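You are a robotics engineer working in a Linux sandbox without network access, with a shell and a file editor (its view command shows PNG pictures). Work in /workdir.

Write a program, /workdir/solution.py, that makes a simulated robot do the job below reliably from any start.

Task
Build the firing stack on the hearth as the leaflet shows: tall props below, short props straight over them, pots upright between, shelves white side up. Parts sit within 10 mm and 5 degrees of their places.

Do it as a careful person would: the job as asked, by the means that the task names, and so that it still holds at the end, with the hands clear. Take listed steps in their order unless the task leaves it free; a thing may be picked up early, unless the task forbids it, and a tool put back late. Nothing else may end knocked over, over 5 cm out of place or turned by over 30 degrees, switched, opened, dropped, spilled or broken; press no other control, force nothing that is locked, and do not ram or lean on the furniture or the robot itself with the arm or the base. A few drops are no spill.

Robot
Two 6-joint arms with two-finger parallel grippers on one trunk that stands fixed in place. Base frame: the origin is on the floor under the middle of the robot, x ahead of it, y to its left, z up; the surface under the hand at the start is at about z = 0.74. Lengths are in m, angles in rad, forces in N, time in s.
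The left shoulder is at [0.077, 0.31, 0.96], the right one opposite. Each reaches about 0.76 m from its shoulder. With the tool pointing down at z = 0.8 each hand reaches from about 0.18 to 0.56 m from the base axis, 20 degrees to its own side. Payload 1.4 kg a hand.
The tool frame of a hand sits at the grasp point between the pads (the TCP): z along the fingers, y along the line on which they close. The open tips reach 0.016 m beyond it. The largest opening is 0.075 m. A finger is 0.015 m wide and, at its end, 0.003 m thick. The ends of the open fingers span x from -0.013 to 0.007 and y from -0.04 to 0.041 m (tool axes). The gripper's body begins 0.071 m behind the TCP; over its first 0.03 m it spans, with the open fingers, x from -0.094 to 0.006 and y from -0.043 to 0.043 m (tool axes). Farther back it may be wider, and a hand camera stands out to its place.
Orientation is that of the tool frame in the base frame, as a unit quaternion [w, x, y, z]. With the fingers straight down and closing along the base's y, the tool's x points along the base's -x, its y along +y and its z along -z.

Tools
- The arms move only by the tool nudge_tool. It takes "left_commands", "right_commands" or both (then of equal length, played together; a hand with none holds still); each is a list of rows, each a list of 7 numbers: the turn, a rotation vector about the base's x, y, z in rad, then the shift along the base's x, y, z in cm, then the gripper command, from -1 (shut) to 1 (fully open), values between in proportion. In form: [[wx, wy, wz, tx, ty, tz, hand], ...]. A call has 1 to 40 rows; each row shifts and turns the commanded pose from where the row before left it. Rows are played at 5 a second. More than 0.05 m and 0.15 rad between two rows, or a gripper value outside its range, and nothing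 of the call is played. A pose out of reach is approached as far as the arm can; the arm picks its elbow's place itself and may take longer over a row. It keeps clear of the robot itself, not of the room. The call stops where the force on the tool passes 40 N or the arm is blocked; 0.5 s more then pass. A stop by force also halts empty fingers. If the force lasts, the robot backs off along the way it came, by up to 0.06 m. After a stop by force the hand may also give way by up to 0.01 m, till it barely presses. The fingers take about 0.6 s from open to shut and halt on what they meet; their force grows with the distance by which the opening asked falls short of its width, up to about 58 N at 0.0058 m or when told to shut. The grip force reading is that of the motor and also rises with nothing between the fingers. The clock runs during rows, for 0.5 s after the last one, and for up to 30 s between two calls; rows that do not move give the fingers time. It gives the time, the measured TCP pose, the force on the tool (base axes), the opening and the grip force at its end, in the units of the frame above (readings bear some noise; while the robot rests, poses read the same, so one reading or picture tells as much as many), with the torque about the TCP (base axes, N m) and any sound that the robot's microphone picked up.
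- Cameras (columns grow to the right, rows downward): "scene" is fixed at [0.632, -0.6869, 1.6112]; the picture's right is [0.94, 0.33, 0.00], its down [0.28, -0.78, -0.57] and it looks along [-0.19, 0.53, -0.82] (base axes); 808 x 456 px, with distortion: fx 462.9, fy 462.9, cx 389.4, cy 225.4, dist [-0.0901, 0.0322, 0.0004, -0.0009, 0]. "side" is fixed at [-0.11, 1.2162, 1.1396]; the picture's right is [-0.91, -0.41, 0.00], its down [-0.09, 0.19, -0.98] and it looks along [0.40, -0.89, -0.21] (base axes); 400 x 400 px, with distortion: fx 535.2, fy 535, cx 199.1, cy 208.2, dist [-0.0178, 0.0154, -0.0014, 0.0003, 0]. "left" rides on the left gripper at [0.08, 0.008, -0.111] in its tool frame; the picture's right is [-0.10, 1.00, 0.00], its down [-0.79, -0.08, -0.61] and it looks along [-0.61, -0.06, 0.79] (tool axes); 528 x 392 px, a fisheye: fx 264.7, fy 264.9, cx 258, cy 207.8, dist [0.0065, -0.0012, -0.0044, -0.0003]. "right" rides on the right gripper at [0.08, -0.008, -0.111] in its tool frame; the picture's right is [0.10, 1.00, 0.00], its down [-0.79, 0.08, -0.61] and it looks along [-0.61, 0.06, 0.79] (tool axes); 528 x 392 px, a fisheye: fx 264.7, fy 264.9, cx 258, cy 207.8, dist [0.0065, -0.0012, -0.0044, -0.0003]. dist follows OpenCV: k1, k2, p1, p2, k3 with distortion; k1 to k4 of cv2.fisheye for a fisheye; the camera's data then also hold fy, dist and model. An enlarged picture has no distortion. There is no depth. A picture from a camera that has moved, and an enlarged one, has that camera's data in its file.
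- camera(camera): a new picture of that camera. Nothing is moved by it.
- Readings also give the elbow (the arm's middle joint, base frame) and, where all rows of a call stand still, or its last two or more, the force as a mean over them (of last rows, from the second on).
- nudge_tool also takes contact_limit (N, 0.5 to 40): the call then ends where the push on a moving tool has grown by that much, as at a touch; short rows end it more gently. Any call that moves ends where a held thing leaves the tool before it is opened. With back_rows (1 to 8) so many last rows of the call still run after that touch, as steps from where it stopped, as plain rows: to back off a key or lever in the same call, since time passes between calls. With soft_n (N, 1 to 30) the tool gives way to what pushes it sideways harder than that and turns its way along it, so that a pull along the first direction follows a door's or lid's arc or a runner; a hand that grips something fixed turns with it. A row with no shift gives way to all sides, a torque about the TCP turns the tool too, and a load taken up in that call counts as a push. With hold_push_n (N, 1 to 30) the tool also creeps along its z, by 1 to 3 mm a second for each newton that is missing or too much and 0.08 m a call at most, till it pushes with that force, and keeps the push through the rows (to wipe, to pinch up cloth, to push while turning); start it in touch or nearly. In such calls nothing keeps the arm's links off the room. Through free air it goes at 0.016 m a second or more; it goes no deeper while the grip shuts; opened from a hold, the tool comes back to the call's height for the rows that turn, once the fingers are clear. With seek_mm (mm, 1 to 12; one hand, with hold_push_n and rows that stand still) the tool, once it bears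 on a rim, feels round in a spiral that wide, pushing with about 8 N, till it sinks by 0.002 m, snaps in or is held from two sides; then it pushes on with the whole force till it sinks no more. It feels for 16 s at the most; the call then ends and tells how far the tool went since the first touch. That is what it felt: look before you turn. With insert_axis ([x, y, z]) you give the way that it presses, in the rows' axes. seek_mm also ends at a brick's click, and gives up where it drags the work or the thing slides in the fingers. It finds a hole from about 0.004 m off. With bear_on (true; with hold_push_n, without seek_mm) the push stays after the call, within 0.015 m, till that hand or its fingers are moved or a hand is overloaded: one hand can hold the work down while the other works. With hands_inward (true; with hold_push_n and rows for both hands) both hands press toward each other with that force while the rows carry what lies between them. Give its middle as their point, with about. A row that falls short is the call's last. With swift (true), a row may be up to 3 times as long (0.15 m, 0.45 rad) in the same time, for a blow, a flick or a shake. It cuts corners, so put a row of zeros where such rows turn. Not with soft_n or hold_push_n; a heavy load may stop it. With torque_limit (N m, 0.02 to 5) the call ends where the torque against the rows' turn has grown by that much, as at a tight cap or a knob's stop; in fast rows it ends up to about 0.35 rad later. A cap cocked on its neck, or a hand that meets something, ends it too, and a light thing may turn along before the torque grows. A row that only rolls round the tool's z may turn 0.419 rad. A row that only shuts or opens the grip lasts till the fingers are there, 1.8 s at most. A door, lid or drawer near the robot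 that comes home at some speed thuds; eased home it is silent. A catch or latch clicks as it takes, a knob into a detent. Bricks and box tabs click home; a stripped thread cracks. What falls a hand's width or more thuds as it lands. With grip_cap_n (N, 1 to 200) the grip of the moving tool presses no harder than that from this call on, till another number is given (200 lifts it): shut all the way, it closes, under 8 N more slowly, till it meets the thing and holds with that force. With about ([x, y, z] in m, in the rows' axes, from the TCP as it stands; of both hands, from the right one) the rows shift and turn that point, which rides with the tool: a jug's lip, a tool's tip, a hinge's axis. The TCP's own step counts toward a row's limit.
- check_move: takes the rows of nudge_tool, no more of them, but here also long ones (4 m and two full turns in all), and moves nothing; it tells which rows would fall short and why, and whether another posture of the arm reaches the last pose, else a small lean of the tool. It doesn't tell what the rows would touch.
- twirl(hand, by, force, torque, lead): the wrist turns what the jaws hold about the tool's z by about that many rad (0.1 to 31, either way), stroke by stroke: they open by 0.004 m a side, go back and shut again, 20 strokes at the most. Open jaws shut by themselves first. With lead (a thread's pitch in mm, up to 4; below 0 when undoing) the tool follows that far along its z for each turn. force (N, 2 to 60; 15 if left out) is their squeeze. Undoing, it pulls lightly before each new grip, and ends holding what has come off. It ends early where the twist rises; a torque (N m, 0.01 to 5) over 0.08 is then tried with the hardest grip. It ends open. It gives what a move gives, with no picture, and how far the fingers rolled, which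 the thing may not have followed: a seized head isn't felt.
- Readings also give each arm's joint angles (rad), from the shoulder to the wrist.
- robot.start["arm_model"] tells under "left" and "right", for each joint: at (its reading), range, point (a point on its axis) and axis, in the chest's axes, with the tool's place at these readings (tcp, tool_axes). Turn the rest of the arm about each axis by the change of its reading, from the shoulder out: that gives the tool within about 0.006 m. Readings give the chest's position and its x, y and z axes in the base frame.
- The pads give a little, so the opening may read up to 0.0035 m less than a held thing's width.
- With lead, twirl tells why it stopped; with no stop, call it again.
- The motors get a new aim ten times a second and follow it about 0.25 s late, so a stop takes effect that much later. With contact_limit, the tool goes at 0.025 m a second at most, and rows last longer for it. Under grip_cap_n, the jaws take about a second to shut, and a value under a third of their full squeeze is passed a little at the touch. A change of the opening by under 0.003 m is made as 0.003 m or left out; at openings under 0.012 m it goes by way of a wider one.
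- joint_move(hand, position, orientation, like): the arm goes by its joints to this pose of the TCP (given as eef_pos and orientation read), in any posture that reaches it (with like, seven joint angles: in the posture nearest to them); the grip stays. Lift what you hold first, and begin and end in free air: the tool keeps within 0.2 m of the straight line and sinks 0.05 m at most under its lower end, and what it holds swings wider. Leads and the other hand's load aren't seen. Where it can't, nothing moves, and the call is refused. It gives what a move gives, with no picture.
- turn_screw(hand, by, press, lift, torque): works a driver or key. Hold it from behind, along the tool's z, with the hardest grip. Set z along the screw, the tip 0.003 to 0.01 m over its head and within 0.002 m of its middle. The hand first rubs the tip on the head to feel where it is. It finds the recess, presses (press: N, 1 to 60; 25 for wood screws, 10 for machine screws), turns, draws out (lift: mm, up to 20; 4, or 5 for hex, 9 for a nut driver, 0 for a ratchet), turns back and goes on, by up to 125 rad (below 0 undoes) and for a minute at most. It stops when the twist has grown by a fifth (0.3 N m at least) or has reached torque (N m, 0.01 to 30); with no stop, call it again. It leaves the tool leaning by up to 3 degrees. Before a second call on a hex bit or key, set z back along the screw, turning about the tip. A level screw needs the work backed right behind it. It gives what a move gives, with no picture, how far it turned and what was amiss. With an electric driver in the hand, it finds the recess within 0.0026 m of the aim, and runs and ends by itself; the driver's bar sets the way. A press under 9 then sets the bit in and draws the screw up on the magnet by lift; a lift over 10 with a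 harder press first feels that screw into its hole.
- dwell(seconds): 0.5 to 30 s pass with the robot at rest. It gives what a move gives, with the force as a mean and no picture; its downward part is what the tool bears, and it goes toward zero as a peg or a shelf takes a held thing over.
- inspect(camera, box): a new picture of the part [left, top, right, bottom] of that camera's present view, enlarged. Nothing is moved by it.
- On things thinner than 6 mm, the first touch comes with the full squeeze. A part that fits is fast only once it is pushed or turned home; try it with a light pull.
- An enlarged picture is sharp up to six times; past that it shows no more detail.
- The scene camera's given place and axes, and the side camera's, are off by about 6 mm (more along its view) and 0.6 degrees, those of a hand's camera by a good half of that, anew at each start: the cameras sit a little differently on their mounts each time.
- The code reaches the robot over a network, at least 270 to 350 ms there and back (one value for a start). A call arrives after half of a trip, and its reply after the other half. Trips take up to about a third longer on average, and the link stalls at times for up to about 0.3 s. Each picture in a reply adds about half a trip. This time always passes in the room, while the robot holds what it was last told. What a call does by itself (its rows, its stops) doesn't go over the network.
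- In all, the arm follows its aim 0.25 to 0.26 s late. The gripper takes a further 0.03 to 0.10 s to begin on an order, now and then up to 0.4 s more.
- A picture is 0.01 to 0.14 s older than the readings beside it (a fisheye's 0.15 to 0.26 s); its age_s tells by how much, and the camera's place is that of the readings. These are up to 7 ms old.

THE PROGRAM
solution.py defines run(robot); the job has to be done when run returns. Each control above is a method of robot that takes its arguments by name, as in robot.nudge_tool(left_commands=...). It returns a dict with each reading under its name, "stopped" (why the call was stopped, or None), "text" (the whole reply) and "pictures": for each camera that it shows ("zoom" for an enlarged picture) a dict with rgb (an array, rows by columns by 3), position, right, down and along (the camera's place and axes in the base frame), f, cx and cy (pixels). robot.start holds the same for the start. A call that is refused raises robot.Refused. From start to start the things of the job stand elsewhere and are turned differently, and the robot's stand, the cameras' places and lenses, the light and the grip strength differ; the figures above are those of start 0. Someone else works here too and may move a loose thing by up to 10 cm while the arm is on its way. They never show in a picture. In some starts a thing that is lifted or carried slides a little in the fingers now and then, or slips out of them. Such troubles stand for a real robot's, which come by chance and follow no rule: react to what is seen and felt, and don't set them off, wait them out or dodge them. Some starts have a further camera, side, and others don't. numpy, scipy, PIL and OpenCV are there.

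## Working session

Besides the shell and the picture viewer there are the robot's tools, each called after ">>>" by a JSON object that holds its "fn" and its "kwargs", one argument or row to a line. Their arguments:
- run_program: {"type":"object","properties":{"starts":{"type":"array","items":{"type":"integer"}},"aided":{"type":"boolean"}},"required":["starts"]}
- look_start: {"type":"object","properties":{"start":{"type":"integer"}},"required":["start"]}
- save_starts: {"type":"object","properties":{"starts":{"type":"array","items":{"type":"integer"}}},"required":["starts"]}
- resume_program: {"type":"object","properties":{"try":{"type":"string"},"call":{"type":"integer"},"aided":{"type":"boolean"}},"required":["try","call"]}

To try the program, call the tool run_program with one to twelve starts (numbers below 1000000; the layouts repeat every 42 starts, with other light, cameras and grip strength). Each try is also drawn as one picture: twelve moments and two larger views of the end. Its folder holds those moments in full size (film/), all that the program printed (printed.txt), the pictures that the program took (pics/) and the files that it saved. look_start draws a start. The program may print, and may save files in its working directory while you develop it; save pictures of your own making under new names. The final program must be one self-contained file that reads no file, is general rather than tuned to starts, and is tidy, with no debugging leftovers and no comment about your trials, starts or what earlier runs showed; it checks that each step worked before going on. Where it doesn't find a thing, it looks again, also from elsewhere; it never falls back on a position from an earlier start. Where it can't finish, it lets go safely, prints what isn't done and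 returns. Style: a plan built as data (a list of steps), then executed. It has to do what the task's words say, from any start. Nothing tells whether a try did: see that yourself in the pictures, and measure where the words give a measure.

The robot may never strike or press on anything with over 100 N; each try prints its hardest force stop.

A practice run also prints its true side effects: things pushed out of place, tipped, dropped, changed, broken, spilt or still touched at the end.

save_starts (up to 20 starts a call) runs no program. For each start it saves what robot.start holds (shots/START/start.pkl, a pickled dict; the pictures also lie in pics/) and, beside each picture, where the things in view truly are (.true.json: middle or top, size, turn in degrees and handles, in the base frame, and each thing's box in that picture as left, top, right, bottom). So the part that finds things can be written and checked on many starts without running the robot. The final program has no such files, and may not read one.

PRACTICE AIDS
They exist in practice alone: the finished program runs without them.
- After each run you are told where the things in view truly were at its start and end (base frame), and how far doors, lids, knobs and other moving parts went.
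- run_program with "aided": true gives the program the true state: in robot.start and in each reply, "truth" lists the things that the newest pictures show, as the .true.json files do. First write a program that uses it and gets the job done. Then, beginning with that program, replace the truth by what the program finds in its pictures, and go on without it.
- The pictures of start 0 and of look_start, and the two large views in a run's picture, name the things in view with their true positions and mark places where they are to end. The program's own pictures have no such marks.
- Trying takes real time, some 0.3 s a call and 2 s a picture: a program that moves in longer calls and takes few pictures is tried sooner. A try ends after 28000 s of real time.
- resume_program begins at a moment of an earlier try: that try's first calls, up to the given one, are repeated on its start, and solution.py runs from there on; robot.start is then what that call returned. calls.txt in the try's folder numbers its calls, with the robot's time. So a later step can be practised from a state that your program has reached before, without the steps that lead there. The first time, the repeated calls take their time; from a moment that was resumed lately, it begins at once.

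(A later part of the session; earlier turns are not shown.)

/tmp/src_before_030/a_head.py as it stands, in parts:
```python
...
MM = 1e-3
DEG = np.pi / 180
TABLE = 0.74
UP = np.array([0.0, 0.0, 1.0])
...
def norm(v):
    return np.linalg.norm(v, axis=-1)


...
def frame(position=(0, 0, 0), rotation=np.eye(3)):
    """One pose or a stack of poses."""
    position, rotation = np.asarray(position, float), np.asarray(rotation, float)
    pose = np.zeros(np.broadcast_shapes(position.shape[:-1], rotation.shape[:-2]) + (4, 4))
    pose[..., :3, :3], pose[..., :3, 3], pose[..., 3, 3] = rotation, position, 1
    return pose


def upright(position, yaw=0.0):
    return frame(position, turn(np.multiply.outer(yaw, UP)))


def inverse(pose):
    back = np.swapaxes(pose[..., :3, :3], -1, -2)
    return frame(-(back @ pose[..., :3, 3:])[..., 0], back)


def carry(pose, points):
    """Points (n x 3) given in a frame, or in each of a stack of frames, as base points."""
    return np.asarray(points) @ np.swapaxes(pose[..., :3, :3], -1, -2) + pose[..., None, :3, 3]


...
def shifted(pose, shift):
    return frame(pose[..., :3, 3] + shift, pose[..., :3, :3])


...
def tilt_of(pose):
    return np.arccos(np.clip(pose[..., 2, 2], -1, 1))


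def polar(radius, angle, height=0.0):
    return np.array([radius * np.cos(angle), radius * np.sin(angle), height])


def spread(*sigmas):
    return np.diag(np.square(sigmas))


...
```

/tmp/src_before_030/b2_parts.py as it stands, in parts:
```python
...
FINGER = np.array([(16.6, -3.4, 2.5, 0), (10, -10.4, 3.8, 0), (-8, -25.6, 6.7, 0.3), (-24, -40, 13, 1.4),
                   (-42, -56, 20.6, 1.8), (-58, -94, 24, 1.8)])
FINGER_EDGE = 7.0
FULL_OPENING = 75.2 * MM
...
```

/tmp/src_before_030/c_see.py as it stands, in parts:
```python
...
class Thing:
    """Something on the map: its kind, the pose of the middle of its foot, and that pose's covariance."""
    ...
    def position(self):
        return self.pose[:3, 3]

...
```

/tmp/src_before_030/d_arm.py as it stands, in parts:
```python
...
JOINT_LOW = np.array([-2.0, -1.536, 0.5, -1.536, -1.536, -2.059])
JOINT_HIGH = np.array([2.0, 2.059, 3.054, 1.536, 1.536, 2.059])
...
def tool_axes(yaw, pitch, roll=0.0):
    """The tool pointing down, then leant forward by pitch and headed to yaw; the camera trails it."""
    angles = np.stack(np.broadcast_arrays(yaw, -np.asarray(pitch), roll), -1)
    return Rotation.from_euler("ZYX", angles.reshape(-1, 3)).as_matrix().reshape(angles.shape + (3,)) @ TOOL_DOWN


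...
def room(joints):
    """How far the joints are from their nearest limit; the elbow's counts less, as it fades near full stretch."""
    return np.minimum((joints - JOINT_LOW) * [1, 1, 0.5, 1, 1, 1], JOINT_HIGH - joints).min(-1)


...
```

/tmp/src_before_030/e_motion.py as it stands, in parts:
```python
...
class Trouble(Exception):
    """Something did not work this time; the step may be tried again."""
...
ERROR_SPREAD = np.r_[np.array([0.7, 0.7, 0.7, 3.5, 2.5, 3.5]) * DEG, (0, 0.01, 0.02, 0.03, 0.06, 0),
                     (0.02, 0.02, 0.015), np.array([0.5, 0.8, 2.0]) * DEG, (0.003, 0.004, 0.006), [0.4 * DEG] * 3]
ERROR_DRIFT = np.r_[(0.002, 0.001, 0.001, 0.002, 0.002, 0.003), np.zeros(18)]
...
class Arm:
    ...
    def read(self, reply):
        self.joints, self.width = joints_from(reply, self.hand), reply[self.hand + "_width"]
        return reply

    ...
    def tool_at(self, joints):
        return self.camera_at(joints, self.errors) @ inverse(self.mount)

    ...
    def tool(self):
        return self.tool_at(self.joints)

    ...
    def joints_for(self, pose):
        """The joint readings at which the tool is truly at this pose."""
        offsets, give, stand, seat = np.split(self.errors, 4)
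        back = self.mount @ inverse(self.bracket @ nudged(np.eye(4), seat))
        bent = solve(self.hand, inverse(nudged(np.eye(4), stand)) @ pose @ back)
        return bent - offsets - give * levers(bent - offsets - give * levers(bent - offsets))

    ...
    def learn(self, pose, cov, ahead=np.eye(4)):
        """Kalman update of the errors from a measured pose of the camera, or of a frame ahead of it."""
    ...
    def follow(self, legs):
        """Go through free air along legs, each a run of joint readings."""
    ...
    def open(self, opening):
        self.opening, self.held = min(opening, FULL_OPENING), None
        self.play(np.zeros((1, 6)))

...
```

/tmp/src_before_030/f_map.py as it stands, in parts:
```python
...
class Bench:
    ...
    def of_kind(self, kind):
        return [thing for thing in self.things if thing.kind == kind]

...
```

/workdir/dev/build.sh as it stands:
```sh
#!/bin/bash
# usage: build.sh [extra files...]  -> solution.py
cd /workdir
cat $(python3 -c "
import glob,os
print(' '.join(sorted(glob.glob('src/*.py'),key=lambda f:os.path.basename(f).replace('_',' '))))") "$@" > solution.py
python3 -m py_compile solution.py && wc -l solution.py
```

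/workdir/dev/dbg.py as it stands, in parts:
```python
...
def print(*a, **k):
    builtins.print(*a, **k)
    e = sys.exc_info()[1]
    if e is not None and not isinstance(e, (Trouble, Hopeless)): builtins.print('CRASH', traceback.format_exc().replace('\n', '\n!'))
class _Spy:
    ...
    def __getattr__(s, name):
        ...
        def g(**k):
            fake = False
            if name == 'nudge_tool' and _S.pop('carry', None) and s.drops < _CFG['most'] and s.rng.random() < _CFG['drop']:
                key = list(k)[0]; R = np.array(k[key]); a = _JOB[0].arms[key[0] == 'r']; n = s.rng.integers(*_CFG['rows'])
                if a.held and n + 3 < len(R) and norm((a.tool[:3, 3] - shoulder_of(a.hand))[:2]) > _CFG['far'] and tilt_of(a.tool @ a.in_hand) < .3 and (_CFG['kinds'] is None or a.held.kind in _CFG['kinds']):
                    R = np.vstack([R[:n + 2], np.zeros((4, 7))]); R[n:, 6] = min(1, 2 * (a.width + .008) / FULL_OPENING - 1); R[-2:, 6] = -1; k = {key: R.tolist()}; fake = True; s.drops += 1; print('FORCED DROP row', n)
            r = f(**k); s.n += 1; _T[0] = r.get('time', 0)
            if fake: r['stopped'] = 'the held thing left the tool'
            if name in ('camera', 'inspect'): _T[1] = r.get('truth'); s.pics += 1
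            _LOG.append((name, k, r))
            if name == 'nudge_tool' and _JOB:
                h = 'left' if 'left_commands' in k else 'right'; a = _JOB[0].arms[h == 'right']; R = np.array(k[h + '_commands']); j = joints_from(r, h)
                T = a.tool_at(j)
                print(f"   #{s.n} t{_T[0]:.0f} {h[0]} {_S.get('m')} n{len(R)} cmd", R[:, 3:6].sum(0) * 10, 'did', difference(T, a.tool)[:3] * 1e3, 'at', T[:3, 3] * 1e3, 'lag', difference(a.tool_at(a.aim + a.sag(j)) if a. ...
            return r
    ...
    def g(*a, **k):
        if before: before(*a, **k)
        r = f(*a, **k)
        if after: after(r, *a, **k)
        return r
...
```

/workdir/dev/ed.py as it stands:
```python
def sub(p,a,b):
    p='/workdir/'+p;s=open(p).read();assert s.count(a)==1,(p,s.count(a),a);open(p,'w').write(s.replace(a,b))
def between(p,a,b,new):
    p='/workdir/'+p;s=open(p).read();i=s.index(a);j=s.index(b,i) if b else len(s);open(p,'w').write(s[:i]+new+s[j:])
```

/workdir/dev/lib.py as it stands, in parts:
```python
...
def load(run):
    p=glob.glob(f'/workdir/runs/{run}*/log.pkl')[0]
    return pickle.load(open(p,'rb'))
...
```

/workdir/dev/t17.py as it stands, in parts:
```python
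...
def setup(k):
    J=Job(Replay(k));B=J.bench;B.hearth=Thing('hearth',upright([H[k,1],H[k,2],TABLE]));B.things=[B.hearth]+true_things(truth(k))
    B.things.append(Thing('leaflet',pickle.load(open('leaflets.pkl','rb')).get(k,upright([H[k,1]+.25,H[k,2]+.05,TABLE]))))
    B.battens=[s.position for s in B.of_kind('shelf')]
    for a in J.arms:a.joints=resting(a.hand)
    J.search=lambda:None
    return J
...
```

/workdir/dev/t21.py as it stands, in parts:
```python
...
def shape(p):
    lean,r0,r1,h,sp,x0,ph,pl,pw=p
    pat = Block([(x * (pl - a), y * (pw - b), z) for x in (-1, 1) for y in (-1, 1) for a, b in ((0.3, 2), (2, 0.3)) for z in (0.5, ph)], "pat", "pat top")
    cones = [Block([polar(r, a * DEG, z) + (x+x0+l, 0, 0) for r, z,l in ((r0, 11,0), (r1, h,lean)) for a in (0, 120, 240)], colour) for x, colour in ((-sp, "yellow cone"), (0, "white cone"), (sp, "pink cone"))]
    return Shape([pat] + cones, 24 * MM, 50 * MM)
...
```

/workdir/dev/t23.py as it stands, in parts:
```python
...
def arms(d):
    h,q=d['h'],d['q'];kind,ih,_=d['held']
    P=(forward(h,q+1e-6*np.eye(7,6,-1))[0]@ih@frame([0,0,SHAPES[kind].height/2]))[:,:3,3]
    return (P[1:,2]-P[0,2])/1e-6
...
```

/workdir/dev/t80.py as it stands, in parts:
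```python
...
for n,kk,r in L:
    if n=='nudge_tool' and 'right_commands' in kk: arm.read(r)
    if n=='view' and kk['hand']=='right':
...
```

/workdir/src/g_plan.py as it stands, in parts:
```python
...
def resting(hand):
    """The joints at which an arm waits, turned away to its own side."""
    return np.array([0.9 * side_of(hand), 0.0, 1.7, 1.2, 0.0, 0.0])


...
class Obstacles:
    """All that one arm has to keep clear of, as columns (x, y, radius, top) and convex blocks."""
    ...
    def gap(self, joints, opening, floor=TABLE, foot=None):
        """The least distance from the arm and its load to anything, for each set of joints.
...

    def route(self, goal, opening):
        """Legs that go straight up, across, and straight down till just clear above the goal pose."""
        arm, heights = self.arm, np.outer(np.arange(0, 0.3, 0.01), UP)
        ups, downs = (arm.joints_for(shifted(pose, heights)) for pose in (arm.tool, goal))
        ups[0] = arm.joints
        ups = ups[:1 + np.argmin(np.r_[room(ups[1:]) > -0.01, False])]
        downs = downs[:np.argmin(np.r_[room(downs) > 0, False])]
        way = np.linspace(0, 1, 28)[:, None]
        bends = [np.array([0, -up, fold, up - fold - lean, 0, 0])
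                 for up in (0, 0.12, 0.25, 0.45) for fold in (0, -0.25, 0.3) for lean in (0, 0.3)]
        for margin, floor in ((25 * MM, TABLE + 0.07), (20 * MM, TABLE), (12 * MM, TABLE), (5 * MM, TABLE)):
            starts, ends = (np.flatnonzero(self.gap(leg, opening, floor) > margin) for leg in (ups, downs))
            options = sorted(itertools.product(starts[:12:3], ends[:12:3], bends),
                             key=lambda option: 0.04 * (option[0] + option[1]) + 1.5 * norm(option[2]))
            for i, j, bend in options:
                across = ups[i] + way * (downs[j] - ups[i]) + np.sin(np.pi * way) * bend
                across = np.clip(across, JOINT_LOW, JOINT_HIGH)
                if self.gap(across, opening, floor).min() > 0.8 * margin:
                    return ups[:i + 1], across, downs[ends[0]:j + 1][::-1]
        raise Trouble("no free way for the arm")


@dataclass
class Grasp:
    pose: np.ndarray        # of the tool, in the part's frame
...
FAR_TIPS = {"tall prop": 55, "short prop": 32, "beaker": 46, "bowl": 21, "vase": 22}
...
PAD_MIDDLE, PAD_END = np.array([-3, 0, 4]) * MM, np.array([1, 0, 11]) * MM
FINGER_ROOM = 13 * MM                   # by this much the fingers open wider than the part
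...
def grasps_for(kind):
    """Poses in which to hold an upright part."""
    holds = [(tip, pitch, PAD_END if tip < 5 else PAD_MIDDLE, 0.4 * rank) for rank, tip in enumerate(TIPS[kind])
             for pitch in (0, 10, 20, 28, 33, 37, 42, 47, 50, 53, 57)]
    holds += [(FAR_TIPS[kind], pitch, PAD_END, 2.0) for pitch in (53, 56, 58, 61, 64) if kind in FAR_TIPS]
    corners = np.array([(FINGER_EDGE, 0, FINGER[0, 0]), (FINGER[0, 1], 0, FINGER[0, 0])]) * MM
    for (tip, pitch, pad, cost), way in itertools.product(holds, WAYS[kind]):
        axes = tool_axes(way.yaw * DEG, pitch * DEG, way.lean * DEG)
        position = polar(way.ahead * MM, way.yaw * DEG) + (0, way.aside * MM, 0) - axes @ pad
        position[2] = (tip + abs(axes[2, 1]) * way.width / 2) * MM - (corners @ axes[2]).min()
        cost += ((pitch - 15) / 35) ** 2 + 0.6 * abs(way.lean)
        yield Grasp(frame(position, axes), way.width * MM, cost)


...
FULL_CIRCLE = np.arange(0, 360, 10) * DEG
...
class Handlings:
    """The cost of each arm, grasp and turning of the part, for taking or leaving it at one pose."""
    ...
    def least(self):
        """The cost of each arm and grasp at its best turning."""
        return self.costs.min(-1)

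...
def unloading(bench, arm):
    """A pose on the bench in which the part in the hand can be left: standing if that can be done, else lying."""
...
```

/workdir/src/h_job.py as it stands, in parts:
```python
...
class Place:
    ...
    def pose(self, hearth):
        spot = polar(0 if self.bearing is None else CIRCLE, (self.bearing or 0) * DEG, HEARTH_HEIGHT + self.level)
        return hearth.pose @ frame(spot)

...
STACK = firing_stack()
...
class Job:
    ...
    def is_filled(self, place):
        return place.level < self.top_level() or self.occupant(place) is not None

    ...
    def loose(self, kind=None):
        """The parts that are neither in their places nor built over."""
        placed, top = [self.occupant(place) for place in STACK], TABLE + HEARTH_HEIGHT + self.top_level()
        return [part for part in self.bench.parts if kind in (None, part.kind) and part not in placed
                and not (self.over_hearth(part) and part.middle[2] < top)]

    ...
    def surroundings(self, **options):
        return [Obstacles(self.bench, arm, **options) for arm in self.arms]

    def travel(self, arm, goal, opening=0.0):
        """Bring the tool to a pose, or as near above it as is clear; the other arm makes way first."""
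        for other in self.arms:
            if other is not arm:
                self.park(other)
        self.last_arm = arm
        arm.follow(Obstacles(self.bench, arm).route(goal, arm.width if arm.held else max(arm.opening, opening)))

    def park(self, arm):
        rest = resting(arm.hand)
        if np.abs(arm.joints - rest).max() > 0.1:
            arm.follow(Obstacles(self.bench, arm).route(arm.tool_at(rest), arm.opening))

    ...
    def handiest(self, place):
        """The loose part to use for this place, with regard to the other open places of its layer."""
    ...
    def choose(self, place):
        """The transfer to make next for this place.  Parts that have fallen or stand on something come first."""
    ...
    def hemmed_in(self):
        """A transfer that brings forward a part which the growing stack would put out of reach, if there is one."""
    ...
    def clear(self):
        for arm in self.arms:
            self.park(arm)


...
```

```bash
cd /workdir; cat > dev/rp.py <<'E'
from t17 import *
def replay(run,upto=None):
    """A job whose map and arm models are as they were at the given look (default: the last)."""
    st,L=load(run)
    class R: start=st
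    J=Job(R());B=J.bench;i=0
    for n,kk,r in L:
        if n=='nudge_tool':
            a=J.arms['right_commands' in kk];a.read(r);a.aim=a.joints
        if n=='view':
            a=J.arms[kk['hand']=='right'];a.mount=kk['mount'];a.opening=kk['width']
            a.doubt=a.doubt+spread(*ERROR_DRIFT);a.learn(kk['pose'],spread(*[1*MM]*3,*[.2*DEG]*3));k=kk
            if i==upto: break
            i+=1
    B.things=[Thing(a,b) for a,b in k['things']];B.hearth=B.of_kind('hearth')[0];B.missed=[]
    B.battens=[s.position for s in B.of_kind('shelf') if s.position[2]<.8];J.search=lambda:None
    return J
def culprit(O,j,opening):
    out=[];cols,blocks=O.columns,O.blocks
    O.columns,O.blocks=[],[];out.append(('floor',O.gap(j,opening)))
    for c in cols: O.columns=[c];out.append((tuple(np.round(c,2)),O.gap(j,opening,floor=0)))
    O.columns=[]
    for n,b in enumerate(blocks): O.blocks=[b];out.append((f'block{n}',O.gap(j,opening,floor=0)))
    O.columns,O.blocks=cols,blocks
    return [(n,(g*1e3).round().tolist()) for n,g in out if g.min()<.026]
E
cat > dev/t81.py <<'E'
from rp import *
J=replay('030_start75',85);B=J.bench;arm=J.arms[1]
pl=[p for p in STACK if p.kind=='bowl'][1]
t=J.choose(pl);goal=t.part.pose@t.hold
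print(t.part.kind,t.arm.hand,round(t.cost,1),goal[:3,3],round(180-tilt_of(goal)/DEG),arm.joints_for(goal))
O=Obstacles(B,arm);h=np.outer(np.arange(0,.1,.01),UP);d=arm.joints_for(shifted(goal,h))
print('room',room(d).round(2));print(*culprit(O,d,t.opening),sep='\n')
J=replay('030_start75');B=J.bench;arm=J.arms[1]
part=min(B.of_kind('bowl'),key=lambda p:norm(p.position-arm.tool[:3,3]));B.things.remove(part);arm.held=part;arm.in_hand=inverse(arm.tool)@part.pose
O=Obstacles(B,arm);d=arm.joints_for(shifted(arm.tool,h))
print('room',room(d).round(2));print(*culprit(O,d,.045),sep='\n')
E
cd dev; python3 t81.py
```

```text
bowl right 2.4 [ 0.7024 -0.1875  0.765 ] 50 [0.0772 1.2986 0.7656 0.3195 0.5793 0.6167]
room [0.13 0.13 0.13 0.12 0.11 0.11 0.09 0.08 0.06 0.04]
('floor', [9.0, 19.0, 29.0, 39.0, 49.0, 59.0, 69.0, 79.0, 89.0, 99.0])
((np.float64(0.71), np.float64(-0.18), np.float64(0.02), np.float64(0.77)), [7.0, 7.0, 7.0, 10.0, 18.0, 28.0, 38.0, 48.0, 57.0, 67.0])
('block1', [7.0, 9.0, 9.0, 9.0, 9.0, 9.0, 9.0, 9.0, 9.0, 9.0])
room [ 0.34  0.3   0.26  0.22  0.18  0.14  0.09  0.05  0.   -0.04]
('floor', [-0.0, 10.0, 20.0, 30.0, 40.0, 50.0, 60.0, 70.0, 80.0, 90.0])
('block1', [4.0, 4.0, 4.0, 4.0, 4.0, 4.0, 4.0, 4.0, 4.0, 4.0])
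```

View /workdir/runs/030_start75/film/11_748s.png

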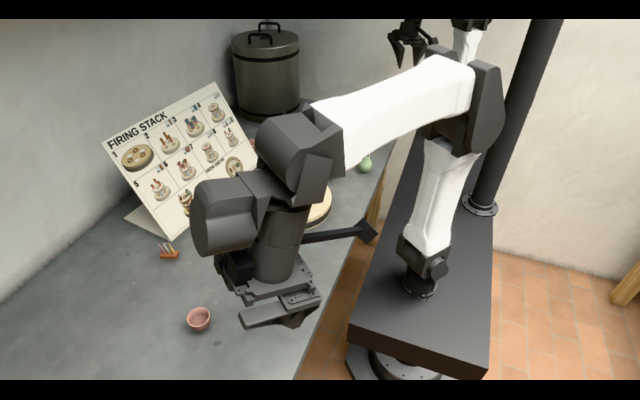

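```bash
cd /workdir; python3 - <<'E'
import sys; sys.path.insert(0,'dev')
from ed import sub
s=open('src/g_plan.py').read()
a=s.index('    def route(self, goal, opening):');b=s.index('@dataclass\nclass Grasp')
new='''    def route(self, goal, opening=0.0):
        """Legs that go straight up, across, and straight down till just clear above the goal pose.

        Where no height within reach is clear, the way across may begin or end tight if it widens from there.
        """
        def gaps(leg):
            return np.min([self.gap(leg, each, floor) for each in openings], 0)

        def ports(leg):
            high = np.arange(len(leg)) >= min(6, len(leg) - 1)
            return np.flatnonzero((gaps(leg) > max(margin, 12 * MM)) | (high & (margin < 12 * MM)))

        arm, heights = self.arm, np.outer(np.arange(0, 0.3, 0.01), UP)
        openings = {arm.width} if arm.held else {arm.opening, max(arm.opening, opening)}
        ups, downs = (arm.joints_for(shifted(pose, heights)) for pose in (arm.tool, goal))
        ups[0] = arm.joints
        ups = ups[:1 + np.argmin(np.r_[room(ups[1:]) > -0.01, False])]
        downs = downs[:np.argmin(np.r_[room(downs) > 0, False])]
        way = np.linspace(0, 1, 28)[:, None]
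        bends = [np.array([0, -up, fold, up - fold - lean, 0, 0])
                 for up in (0, 0.12, 0.25, 0.45) for fold in (0, -0.25, 0.3) for lean in (0, 0.3)]
        for margin, floor in [(25 * MM, TABLE + 0.07)] + [(least * MM, TABLE) for least in (20, 13, 11, 5)]:
            starts, ends = ports(ups), ports(downs)
            options = sorted(itertools.product(starts[:12:3], ends[:12:3], bends),
                             key=lambda option: 0.04 * (option[0] + option[1]) + 1.5 * norm(option[2]))
            for i, j, bend in options:
                across = ups[i] + way * (downs[j] - ups[i]) + np.sin(np.pi * way) * bend
                across = np.clip(across, JOINT_LOW, JOINT_HIGH)
                gap, track = gaps(across), arm.tool_at(across)[:, :3, 3]
                widening = np.min([gap[end] - 1 * MM + 0.08 * norm(track - track[end]) for end in (0, -1)], 0)
                if np.all(gap > np.minimum(0.8 * margin, widening)):
                    return ups[:i + 1], across, downs[ends[0]:j + 1][::-1]
        raise Trouble("no free way for the arm")


'''
open('src/g_plan.py','w').write(s[:a]+new+s[b:])
sub('src/h_job.py','arm.follow(Obstacles(self.bench, arm).route(goal, arm.width if arm.held else max(arm.opening, opening)))','arm.follow(Obstacles(self.bench, arm).route(goal, opening))')
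sub('src/h_job.py','route(arm.tool_at(rest), arm.opening))','route(arm.tool_at(rest)))')
E
cat > dev/t81.py <<'E'
from rp import *
def show(O,legs,op):
    for l in legs: print('  ',len(l),(O.gap(l,op)*1e3).round().astype(int).tolist())
    print('   end',O.arm.tool_at(legs[-1][-1])[:3,3])
J=replay('030_start75',85);B=J.bench;arm=J.arms[1]
pl=[p for p in STACK if p.kind=='bowl'][1]
t=J.choose(pl);goal=t.part.pose@t.hold
O=Obstacles(B,arm);t0=time.time();show(O,O.route(goal,t.opening),t.opening);print(goal[:3,3],time.time()-t0)
J=replay('030_start75');B=J.bench;arm=J.arms[1]
part=min(B.of_kind('bowl'),key=lambda p:norm(p.position-arm.tool[:3,3]));B.things.remove(part);arm.held=part;arm.in_hand=inverse(arm.tool)@part.pose;arm.width=.045
O=Obstacles(B,arm)
for end in (pl.pose(B.hearth),unloading(B,arm)):
    l=Handlings([O],'bowl',end,False,[Grasp(inverse(arm.in_hand),arm.width,0.0)]);t0=time.time()
    show(O,O.route(l.end(0,0)@inverse(arm.in_hand)),.045);print(time.time()-t0)
E
cd dev; python3 t81.py
```

```text
   1 [129]
   28 [129, 134, 139, 144, 149, 153, 157, 168, 181, 194, 183, 171, 157, 140, 120, 98, 76, 57, 40, 27, 18, 15, 18, 23, 28, 37, 33, 9]
   1 [9]
   end [ 0.7024 -0.1875  0.825 ]
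[ 0.7024 -0.1875  0.765 ] 0.17016959190368652Traceback (most recent call last):
  File "/workdir/dev/t81.py", line 12, in <module>
    for end in (pl.pose(B.hearth),unloading(B,arm)):
                                  ~~~~~~~~~^^^^^^^
  File "/workdir/src/g_plan.py", line 353, in unloading
    raise Trouble(f"no spot was found on which to leave the {kind}")
lib.Trouble: no spot was found on which to leave the bowl
```

```bash
cd /workdir; python3 - <<'E'
s=open('dev/t81.py').read()
s=s.replace("arm.in_hand=inverse(arm.tool)@part.pose;","arm.in_hand=inverse(frame(arm.tool[:3,3]+[0,0,.005],arm.tool[:3,:3]))@part.pose;")
open('dev/t81.py','w').write(s)
E
cat > dev/t82.py <<'E'
# planner on layouts with the robot's stand shifted, arm errors, and one part moved by up to 10 cm
from t17 import *
import t17
tight=[]
_route=Obstacles.route
def route(s,goal,opening=0.0):
    L=_route(s,goal,opening);op=s.arm.width if s.arm.held else max(opening,s.arm.opening)
    g=s.gap(L[1],op)
    if g.min()<.0105: tight.append(f'{g[0]*1e3:.0f}/{g[2:-2].min()*1e3:.0f}/{g[-1]*1e3:.0f}')
    return L
Obstacles.route=route
def do(J,m,out,tag,rng):
    a=m.arm;goal=m.part.pose@m.hold;B=J.bench
    for o in J.arms:
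        if o is not a:o.joints=resting(o.hand)
    try:
        Obstacles(B,a).route(goal,m.opening);a.joints=a.joints_for(shifted(goal,np.r_[rng.normal(0,.002,2),0]));a.held=m.part;a.in_hand=inverse(m.grasp.pose);a.width=m.grasp.width;B.things.remove(m.part)
        Obstacles(B,a).route(m.end@m.grasp.pose)
    except Trouble as e: out.append(f'NOROUTE{int(bool(a.held))} {m.part.kind}')
    if a.held: B.things.append(m.part)
    a.held=None;a.opening=min(m.grasp.width+FINGER_ROOM,FULL_OPENING);a.joints=a.joints_for(shifted(m.end@m.grasp.pose,.04*UP));m.part.pose=m.end
    if m.cost>6: out.append(f'{m.part.kind} c{m.cost:.0f}')
if __name__=='__main__':
  for n in range(int(sys.argv[1]),int(sys.argv[2])):
    rng=np.random.default_rng(n);k=n%40;J=setup(k);B=J.bench;out=[];t0=time.time();last=None;tight.clear()
    for a in J.arms: a.errors=a.errors+rng.normal(0,1,24)*ERROR_SPREAD*np.r_[[.7]*12,[.25]*6,[.7]*6]
    when=rng.integers(16)
    for i,pl in enumerate(STACK):
        if not J.loose(pl.kind): out.append('none '+pl.kind);continue
        try:
            if pl.kind!=last:
                for _ in range(3):
                    m=J.hemmed_in()
                    if not m:break
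                    do(J,m,out,'EARLY ',rng)
            last=pl.kind
            if i==when and pl.kind!='shelf':
                part=J.handiest(pl);P=part.pose
                for _ in range(300):
                    part.pose=shifted(P,polar(rng.uniform(.04,.1),rng.uniform(0,7)));c=part.corners
                    if all(np.min(norm(c[:,:2]-t.position[:2]))>t.shape.radius+.015 for t in B.parts+[B.hearth] if t is not part) and (carry(inverse(B.of_kind('leaflet')[0].pose),c)[:,0].max()<-.015 or abs(carry(inverse(B.of_kind('leaflet')[0].pose),c)[:,1]).min()>.25) and part.position[0]>B.hearth.position[0]-.18: break
                else: part.pose=P
            for _ in range(5):
                do(J,J.choose(pl),out,'',rng)
                if J.is_filled(pl):break
            else: out.append('FAIL loop')
        except Trouble as e: out.append(f'FAIL {e} {[(p.position[:2]*1e3).round().tolist() for p in B.missed]} hearth {B.hearth.position[:2]} when {when}/{i}');break
    print(n,k,'%.0fs'%(time.time()-t0),' | '.join(out),'TIGHT'*bool(tight),*tight,flush=True)
E
cd dev; python3 t81.py; (timeout 520 python3 t82.py 0 40 > /tmp/a.txt &  timeout 520 python3 t82.py 40 80 > /tmp/b.txt; wait); cat /tmp/a.txt /tmp/b.txt | wc -l; cat /tmp/a.txt /tmp/b.txt | awk 'NF>3'
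```

```text
   1 [129]
   28 [129, 134, 139, 144, 149, 153, 157, 168, 181, 194, 183, 171, 157, 140, 120, 98, 76, 57, 40, 27, 18, 15, 18, 23, 28, 37, 33, 9]
   1 [9]
   end [ 0.7024 -0.1875  0.825 ]
[ 0.7024 -0.1875  0.765 ] 0.1752004623413086
72
2 2 21s  TIGHT 135/26/7
3 3 18s  TIGHT 9/27/47
7 7 12s  TIGHT 14/11/8
17 17 17s  TIGHT 14/12/8
43 3 16s  TIGHT 7/25/47
61 21 13s  TIGHT 141/10/26Traceback (most recent call last):
  File "/workdir/dev/t81.py", line 12, in <module>
    for end in (pl.pose(B.hearth),unloading(B,arm)):
                                  ~~~~~~~~~^^^^^^^
  File "/workdir/src/g_plan.py", line 353, in unloading
    raise Trouble(f"no spot was found on which to leave the {kind}")
lib.Trouble: no spot was found on which to leave the bowl
```

```bash
cd /workdir/dev; cat > t83.py <<'E'
from rp import *
pl=[p for p in STACK if p.kind=='bowl'][1]
J=replay('030_start75');B=J.bench;arm=J.arms[1]
print(arm.tool,[p.position for p in B.of_kind('bowl')],arm.joints)
E
python3 t83.py; grep -n "^   look" ../runs/030_start75/log.txt | tail -3 | cut -c1-100;  tail -22 ../runs/030_start75/log.txt | grep "#" | cut -c1-200
```

```text
[[-0.6009  0.7866  0.1417  0.2458]
 [ 0.7758  0.6167 -0.1334 -0.5054]
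 [-0.1923  0.0298 -0.9809  1.0085]
 [ 0.      0.      0.      1.    ]] [array([0.4762, 0.4827, 0.74  ]), array([0.4695, 0.0942, 0.865 ]), array([ 0.7058, -0.1769,  0.74  ])] [-0.899  -0.003   1.693   1.196   0.0038  0.009 ]
467:   look89 r [414 287] corr [-0.7  1.9  2.  -0.1 -0.3  0.7] 
474:   look90 r [392 251] corr [-2.4  0.7  1.6  0.2 -0.   0.3] 
479:   look91 r [391 259] corr [-1.9  0.6 -1.3 -0.   0.1  0.2] 
   #402 t738 r relax n2 cmd [ 1.1 -0.2  1.5] did [ 0.8  0.  -0.1] at [ 701.  -183.8  773.2] lag [-3.2 -0.6 -3.9] F [1.  0.7 0.8] w45.0 g14.0 
   #403 t740 r open n2 cmd [0. 0. 0.] did [ 0.9 -0.9  2.2] at [ 701.9 -184.7  775.4] lag [-1.8  0.9 -2. ] F [1.1 0.4 0.2] w58.0 g0.1 
   #404 t748 r follow n35 cmd [-464.2 -343.2  223.2] did [-456.3 -320.3  233.1] at [ 245.6 -505.  1008.5] lag [-1.7  1.4 -2.5] F [0.6 0.4 0.6] w58.0 g0.0 
```

```bash
cd /workdir/dev; cat > t81.py <<'E'
from rp import *
def show(O,legs,op):
    for l in legs: print('  ',len(l),(O.gap(l,op)*1e3).round().astype(int).tolist())
pl=[p for p in STACK if p.kind=='bowl'][1];h=np.outer(np.arange(0,.1,.01),UP)
J=replay('030_start75',91);B=J.bench;arm=J.arms[1]
part=min(B.of_kind('bowl'),key=lambda p:norm(p.position-arm.tool[:3,3]));B.things.remove(part);arm.held=part;arm.in_hand=inverse(arm.tool)@part.pose;arm.width=.045
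O=Obstacles(B,arm);d=arm.joints_for(shifted(arm.tool,h));print(arm.tool[:3,3])
print('room',room(d).round(2));print(*culprit(O,d,.045),sep='\n')
for end in (pl.pose(B.hearth),unloading(B,arm)):
    l=Handlings([O],'bowl',end,False,[Grasp(inverse(arm.in_hand),arm.width,0.0)]);t0=time.time()
    show(O,O.route(l.end(0,0)@inverse(arm.in_hand)),.045);print(time.time()-t0)
E
python3 t81.py
```

```text
[ 0.7004 -0.1842  0.7718]
room [ 0.07  0.06  0.06  0.05  0.04  0.03  0.02 -0.   -0.03 -0.08]
('floor', [-0.0, 10.0, 20.0, 30.0, 40.0, 50.0, 60.0, 70.0, 80.0, 90.0])
('block1', [4.0, 4.0, 4.0, 4.0, 4.0, 4.0, 4.0, 4.0, 4.0, 4.0])Traceback (most recent call last):
  File "/workdir/dev/t81.py", line 11, in <module>
    show(O,O.route(l.end(0,0)@inverse(arm.in_hand)),.045);print(time.time()-t0)
           ~~~~~~~^^^^^^^^^^^^^^^^^^^^^^^^^^^^^^^^^
  File "/workdir/src/g_plan.py", line 152, in route
    raise Trouble("no free way for the arm")
lib.Trouble: no free way for the arm
```

```bash
cd /workdir/dev; cat > t83.py <<'E'
from rp import *
pl=[p for p in STACK if p.kind=='bowl'][1];h=np.outer(np.arange(0,.3,.01),UP)
J=replay('030_start75',91);B=J.bench;arm=J.arms[1]
part=min(B.of_kind('bowl'),key=lambda p:norm(p.position-arm.tool[:3,3]));B.things.remove(part);arm.held=part;arm.in_hand=inverse(arm.tool)@part.pose;arm.width=.045
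O=Obstacles(B,arm);ups=arm.joints_for(shifted(arm.tool,h))
print(carry(inverse(B.of_kind('leaflet')[0].pose),[part.position]),B.of_kind('leaflet')[0].pose)
for end in (pl.pose(B.hearth),unloading(B,arm)):
    l=Handlings([O],'bowl',end,False,[Grasp(inverse(arm.in_hand),arm.width,0.0)]);goal=l.end(0,0)@inverse(arm.in_hand)
    d=arm.joints_for(shifted(goal,h));print(l.least,goal[:3,3],room(d).round(2)[:12],(O.gap(d,.045)*1e3).round()[:12])
    way=np.linspace(0,1,28)[:,None]
    for bend in ([0,0,0,0,0,0],[0,-.25,0,.25,0,0],[0,-.25,.3,-.05,0,0],[0,-.45,.3,0.15,0,0]):
        a=ups[6]+way*(d[6]-ups[6])+np.sin(np.pi*way)*np.array(bend);a=np.clip(a,JOINT_LOW,JOINT_HIGH)
        print(bend,(O.gap(a,.045)*1e3).round().astype(int).tolist())
    try: O.route(goal);print('ok')
    except Trouble as e: print(e)
E
python3 t83.py; grep -n "leaflet" ../src/b2_parts.py ../src/b_shapes.py
```

```text
[[ 0.0745 -0.2632  0.    ]] [[ 0.9921  0.1254 -0.      0.6649]
 [-0.1254  0.9921  0.      0.0936]
 [ 0.     -0.      1.      0.74  ]
 [ 0.      0.      0.      1.    ]]
[[0.4152]] [0.4603 0.0013 0.8968] [0.72 0.71 0.7  0.69 0.68 0.67 0.65 0.64 0.62 0.61 0.59 0.58] [-0. 10. 17. 17. 17. 18. 23. 30. 39. 48. 58. 67.]
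[0, 0, 0, 0, 0, 0] [4, -7, -16, -23, -24, -18, -9, 1, 11, 21, 32, 42, 53, 65, 76, 72, 63, 53, 44, 38, 35, 30, 25, 20, 15, 14, 18, 23]
[0, -0.25, 0, 0.25, 0, 0] [4, -6, -12, -2, 14, 32, 51, 69, 86, 103, 118, 131, 127, 119, 112, 105, 99, 92, 85, 77, 70, 62, 55, 47, 40, 34, 27, 23]
[0, -0.25, 0.3, -0.05, 0, 0] [4, -6, -12, -12, -4, 11, 25, 40, 55, 69, 83, 95, 84, 74, 65, 58, 52, 47, 44, 42, 42, 44, 40, 35, 30, 27, 24, 23]
[0, -0.45, 0.3, 0.15, 0, 0] [4, -5, -5, 7, 29, 51, 73, 94, 114, 130, 125, 121, 117, 114, 111, 106, 98, 90, 83, 76, 69, 62, 55, 48, 41, 35, 29, 23]
no free way for the arm
[[1.5977]] [ 0.4942 -0.3686  0.7718] [0.61 0.61 0.61 0.62 0.62 0.63 0.64 0.65 0.66 0.67 0.69 0.7 ] [ -0.  10.  20.  30.  40.  50.  60.  70.  80.  90. 100. 110.]
[0, 0, 0, 0, 0, 0] [4, 13, 21, 29, 35, 34, 35, 36, 37, 40, 44, 47, 45, 45, 46, 48, 52, 56, 58, 58, 58, 58, 59, 59, 59, 59, 60, 60]
[0, -0.25, 0, 0.25, 0, 0] [4, 13, 21, 30, 39, 43, 46, 50, 54, 60, 66, 66, 66, 67, 69, 71, 74, 78, 83, 88, 94, 100, 100, 92, 83, 75, 67, 60]
[0, -0.25, 0.3, -0.05, 0, 0] [4, 13, 22, 31, 40, 47, 51, 57, 64, 72, 78, 80, 83, 87, 87, 85, 83, 81, 79, 76, 74, 71, 69, 67, 65, 63, 61, 60]
[0, -0.45, 0.3, 0.15, 0, 0] [4, 13, 22, 31, 41, 50, 60, 69, 79, 88, 96, 101, 105, 110, 114, 119, 123, 127, 130, 123, 115, 107, 98, 90, 82, 74, 67, 60]
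ok
../src/b2_parts.py:86:    "leaflet": Shape([Block([(x, y, z) for y in (-220, 220) for x, z in ((0, 0), (154, 246), (157, 244), (3, 0))],
../src/b2_parts.py:92:    return kind not in ("cone pack", "hearth", "leaflet")
```

```bash
cd /workdir; python3 - <<'E'
import sys; sys.path.insert(0,'dev')
from ed import sub
sub('src/g_plan.py','''        bends = [np.array([0, -up, fold, up - fold - lean, 0, 0])
                 for up in (0, 0.12, 0.25, 0.45) for fold in (0, -0.25, 0.3) for lean in (0, 0.3)]
''','''        bends = [np.array([0, -up, fold, up - fold - lean, 0, 0])
                 for up in (0, 0.12, 0.25, 0.45) for fold in (0, -0.25, 0.3) for lean in (0, 0.3)]
        bends += [np.array([swing, -0.45, 0.45, 0, 0, 0]) for swing in (0, -0.2, 0.2, -0.4, 0.4)]
''')
E
cd dev; python3 t81.py
```

```text
[ 0.7004 -0.1842  0.7718]
room [ 0.07  0.06  0.06  0.05  0.04  0.03  0.02 -0.   -0.03 -0.08]
('floor', [-0.0, 10.0, 20.0, 30.0, 40.0, 50.0, 60.0, 70.0, 80.0, 90.0])
('block1', [4.0, 4.0, 4.0, 4.0, 4.0, 4.0, 4.0, 4.0, 4.0, 4.0])
   7 [0, 4, 4, 4, 4, 4, 4]
   28 [4, 8, 12, 17, 22, 31, 37, 49, 62, 76, 89, 101, 112, 122, 131, 138, 130, 119, 107, 94, 81, 66, 51, 37, 27, 23, 21, 17]
   1 [17]
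0.3832817077636719
   7 [0, 4, 4, 4, 4, 4, 4]
   28 [4, 12, 21, 29, 34, 33, 33, 34, 34, 31, 29, 26, 24, 22, 21, 19, 18, 17, 16, 16, 15, 15, 15, 16, 17, 17, 19, 20]
   1 [20]
0.025440454483032227
```

```bash
cd /workdir; python3 - <<'E'
import sys; sys.path.insert(0,'dev')
from ed import sub
sub('src/g_plan.py','''    def route(self, goal, opening=0.0):
        """Legs that go straight up, across, and straight down till just clear above the goal pose.

        Where no height within reach is clear, the way across may begin or end tight if it widens from there.
        """''','''    def route(self, goal, opening=None):
        """Legs that go straight up, across, and straight down till just clear above the goal pose.

        They leave room for the fingers as they are, and as they will be at that opening.
        Where no height within reach is clear, the way across may begin or end tight if it widens from there.
        """''')
sub('src/g_plan.py','''            return np.flatnonzero((gaps(leg) > max(margin, 12 * MM)) | (high & (margin < 12 * MM)))''','''            return np.flatnonzero((gaps(leg) > max(margin, 20 * MM)) | (high & (margin < 20 * MM)))''')
sub('src/g_plan.py','{arm.opening, max(arm.opening, opening)}','{arm.opening, opening or arm.opening}')
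sub('src/g_plan.py','for least in (20, 13, 11, 5)]','for least in (20, 19, 12, 5)]')
sub('src/h_job.py','def travel(self, arm, goal, opening=0.0):','def travel(self, arm, goal, opening=None):')
s=open('dev/t82.py').read().replace('opening=0.0','opening=None').replace('max(opening,s.arm.opening)','(opening or s.arm.opening)');open('dev/t82.py','w').write(s)
E
cd dev; python3 t81.py; (timeout 550 python3 t82.py 80 120 > /tmp/a.txt &  timeout 550 python3 t82.py 120 160 > /tmp/b.txt; wait); cat /tmp/a.txt /tmp/b.txt | wc -l; cat /tmp/a.txt /tmp/b.txt | awk 'NF>3'
```

```text
[ 0.7004 -0.1842  0.7718]
room [ 0.07  0.06  0.06  0.05  0.04  0.03  0.02 -0.   -0.03 -0.08]
('floor', [-0.0, 10.0, 20.0, 30.0, 40.0, 50.0, 60.0, 70.0, 80.0, 90.0])
('block1', [4.0, 4.0, 4.0, 4.0, 4.0, 4.0, 4.0, 4.0, 4.0, 4.0])
   7 [0, 4, 4, 4, 4, 4, 4]
   28 [4, 8, 12, 18, 22, 31, 44, 55, 71, 85, 99, 112, 124, 135, 144, 149, 140, 130, 120, 109, 97, 86, 76, 67, 59, 45, 33, 23]
   1 [23]
0.3899350166320801
   7 [0, 4, 4, 4, 4, 4, 4]
   28 [4, 13, 21, 29, 34, 34, 34, 35, 36, 38, 36, 34, 33, 31, 30, 29, 28, 27, 27, 26, 26, 26, 26, 27, 27, 28, 29, 30]
   1 [30]
0.02159881591796875
72
81 1 13s  TIGHT 137/33/8
116 36 18s cone pack c15 
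127 7 12s  TIGHT 14/19/8
149 29 14s FAIL no way was found to grasp the bowl [[612.0, 7.0]] hearth [ 0.4901 -0.05  ] when 3/12 
```

```bash
cd /workdir/dev; cat > t84.py <<'E'
from t82 import *
n=149;rng=np.random.default_rng(n);k=n%40;J=setup(k);B=J.bench
for a in J.arms: a.errors=a.errors+rng.normal(0,1,24)*ERROR_SPREAD*np.r_[[.7]*12,[.25]*6,[.7]*6];print((a.errors[:6]/DEG).round(1),a.errors[12:18])
part=min(B.of_kind('bowl'),key=lambda p:norm(p.position[:2]-(.612,.007)))
print(B.of_kind('leaflet')[0].pose,carry(inverse(B.of_kind('leaflet')[0].pose),[part.position]))
h=Handlings(J.surroundings(but=[part]),'bowl',part.pose,True);print(h.least.round(1))
h=Handlings(J.surroundings(but=B.parts),'bowl',part.pose,True);print(h.least.round(1))
h=Handlings(J.surroundings(but=B.parts+[B.hearth]),'bowl',part.pose,True);print(h.least.round(1))
m=J.hemmed_in();print(m and (m.part.kind,m.part.position,m.cost))
for t in B.things: print(t.kind,t.position[:2])
E
python3 t84.py
```

```text
[ 0.8 -0.1 -0.4  2.5 -0.8 -2.5] [-0.0054  0.0042  0.0057  0.0026 -0.0027  0.0002]
[ 0.2  0.1  0.2 -0.4 -1.1 -1.7] [-0.0018 -0.003   0.0015  0.0019 -0.0015 -0.003 ]
[[ 0.9764  0.2159 -0.      0.7293]
 [-0.2159  0.9764  0.      0.0691]
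 [ 0.     -0.      1.      0.74  ]
 [ 0.      0.      0.      1.    ]] [[-0.1011 -0.086   0.    ]]
[[inf inf inf inf inf inf inf inf inf inf inf inf inf inf inf inf inf inf inf inf inf inf inf inf inf inf inf]
 [inf inf inf inf inf inf inf inf inf inf inf inf inf inf inf inf inf inf inf inf inf inf inf inf inf inf inf]]
[[inf inf inf inf inf inf inf inf inf inf inf inf inf inf inf inf inf inf inf inf inf inf inf inf inf inf inf]
 [inf inf inf inf inf inf inf inf inf inf inf inf inf inf inf inf inf inf inf inf inf inf inf inf inf inf inf]]
[[inf inf inf inf inf 0.7 0.5 0.6 0.8 2.  inf inf inf inf inf inf 1.  0.7 0.8 0.8 1.1 inf 1.8 2.2 5.3 inf inf]
 [inf inf inf inf inf inf 0.5 0.6 0.8 2.  inf inf inf inf inf inf inf 0.8 0.8 0.8 1.1 inf 1.8 2.2 5.3 inf inf]]
None
hearth [ 0.4901 -0.05  ]
tall prop [0.364 0.014]
beaker [ 0.362 -0.286]
tall prop [0.35  0.187]
beaker [ 0.314 -0.455]
tall prop [0.346 0.311]
beaker [ 0.415 -0.425]
shelf [0.518 0.166]
short prop [0.375 0.063]
bowl [0.442 0.424]
short prop [ 0.338 -0.051]
bowl [0.612 0.007]
short prop [ 0.4   -0.144]
bowl [ 0.498 -0.407]
shelf [ 0.509 -0.279]
vase [ 0.646 -0.252]
cone pack [0.708 0.349]
leaflet [0.7293 0.0691]
```

```bash
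cd /workdir/dev; cat >> t84.py <<'E'
from rp import culprit
corners = np.array([(FINGER_EDGE, 0, FINGER[0, 0]), (FINGER[0, 1], 0, FINGER[0, 0])]) * MM
for tip,pad in ((16,PAD_MIDDLE),(21,PAD_END)):
  for pitch in range(28,48,2):
    axes=tool_axes(0,pitch*DEG);pos=-axes@pad;pos[2]=tip*MM-(corners@axes[2]).min()
    tools=part.pose@upright((0,0,0),FULL_CIRCLE)@frame(pos,axes);o=[]
    for O in J.surroundings(but=[part]):
        j=O.arm.joints_for(tools);ok=room(j)>.03;g=np.where(ok,O.gap(np.where(ok[:,None],j,resting('left')),.061,foot=TABLE),-1);o+=[(round(g.max()*1e3,1),int(g.argmax()*10))]
    print(tip,pitch,o)
E
python3 t84.py | tail -20; sed -n 1,92p ../src/b2_parts.py | grep -n -i "hearth\|bowl"
```

```text
16 28 [(np.float64(-1000.0), 0), (np.float64(-1000.0), 0)]
16 30 [(np.float64(-1000.0), 0), (np.float64(-1000.0), 0)]
16 32 [(np.float64(-1000.0), 0), (np.float64(-1000.0), 0)]
16 34 [(np.float64(-1000.0), 0), (np.float64(-1000.0), 0)]
16 36 [(np.float64(-7.7), 350), (np.float64(-1000.0), 0)]
16 38 [(np.float64(-4.1), 0), (np.float64(6.4), 30)]
16 40 [(np.float64(-4.8), 0), (np.float64(2.3), 30)]
16 42 [(np.float64(-2.9), 10), (np.float64(-2.9), 30)]
16 44 [(np.float64(-8.3), 350), (np.float64(-8.3), 30)]
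16 46 [(np.float64(-10.5), 300), (np.float64(-13.7), 30)]
21 28 [(np.float64(-1000.0), 0), (np.float64(-1000.0), 0)]
21 30 [(np.float64(-1000.0), 0), (np.float64(-1000.0), 0)]
21 32 [(np.float64(-1000.0), 0), (np.float64(-1000.0), 0)]
21 34 [(np.float64(-1000.0), 0), (np.float64(-1000.0), 0)]
21 36 [(np.float64(-4.8), 350), (np.float64(-1000.0), 0)]
21 38 [(np.float64(-3.8), 0), (np.float64(8.2), 30)]
21 40 [(np.float64(-4.2), 0), (np.float64(7.1), 30)]
21 42 [(np.float64(-0.5), 10), (np.float64(2.1), 30)]
21 44 [(np.float64(-3.3), 10), (np.float64(-3.3), 30)]
21 46 [(np.float64(-8.7), 350), (np.float64(-8.7), 30)]
53:HEARTH_HEIGHT = 40 * MM
57:def hearth_shape():
59:    slab = Lathe([(108, 0, "hearth edge"), (108, 6, "band"), (108, 26, "hearth edge"), (108, 37, "hearth"),
60:                  (106, 40, "hearth"), (0, 40)])
62:    rings = [Lathe(ring, polar(CIRCLE, a * DEG, HEARTH_HEIGHT)) for a in (0, 120, 240)]
63:    spots = [Lathe([(22, 0.2, "spot"), (0, 0.2)], polar(CIRCLE, a * DEG, HEARTH_HEIGHT)) for a in (60, 180, 300)]
78:    "hearth": hearth_shape(),
83:    "bowl": pot("bowl", [(14.8, 0), (19.6, 5.8), (22.4, 12.4), (23.7, 32)], 3, 0.9),
92:    return kind not in ("cone pack", "hearth", "leaflet")
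```

```bash
cd /workdir; python3 - <<'E'
import sys; sys.path.insert(0,'dev')
from ed import sub
sub('src/g_plan.py','for pitch in (0, 10, 20, 28, 33, 37, 42, 47, 50, 53, 57)]','for pitch in (0, 10, 20, 28, 33, 35, 37, 39.5, 42, 44.5, 47, 50, 53, 57)]')
sub('src/g_plan.py','holds += [(FAR_TIPS[kind], pitch, PAD_END, 2.0) for pitch in (53, 56, 58, 61, 64) if kind in FAR_TIPS]','holds += [(FAR_TIPS[kind], pitch, PAD_END, 2.0) for pitch in range(38, 65, 2) if kind in FAR_TIPS]')
E
cd dev; python3 t82.py 149 150; (timeout 520 python3 t82.py 160 200 > /tmp/a.txt &  timeout 520 python3 t82.py 200 240 > /tmp/b.txt; wait); cat /tmp/a.txt /tmp/b.txt | wc -l; cat /tmp/a.txt /tmp/b.txt | awk 'NF>3'
```

```text
149 29 22s  
50
163 3 22s cone pack c6 
170 10 15s  TIGHT 121/24/8
203 3 26s  TIGHT 123/28/2 8/33/57
```

```bash
cd /workdir; dev/build.sh dev/dbg.py; grep -o "_CFG = dict([^)]*)" dev/dbg.py; rm -rf runs/00* runs/01*; du -sh runs
```

```text
2082 solution.py
_CFG = dict(drop=0.0, most=3, rows=(7, 11)
9.8G	runs
```

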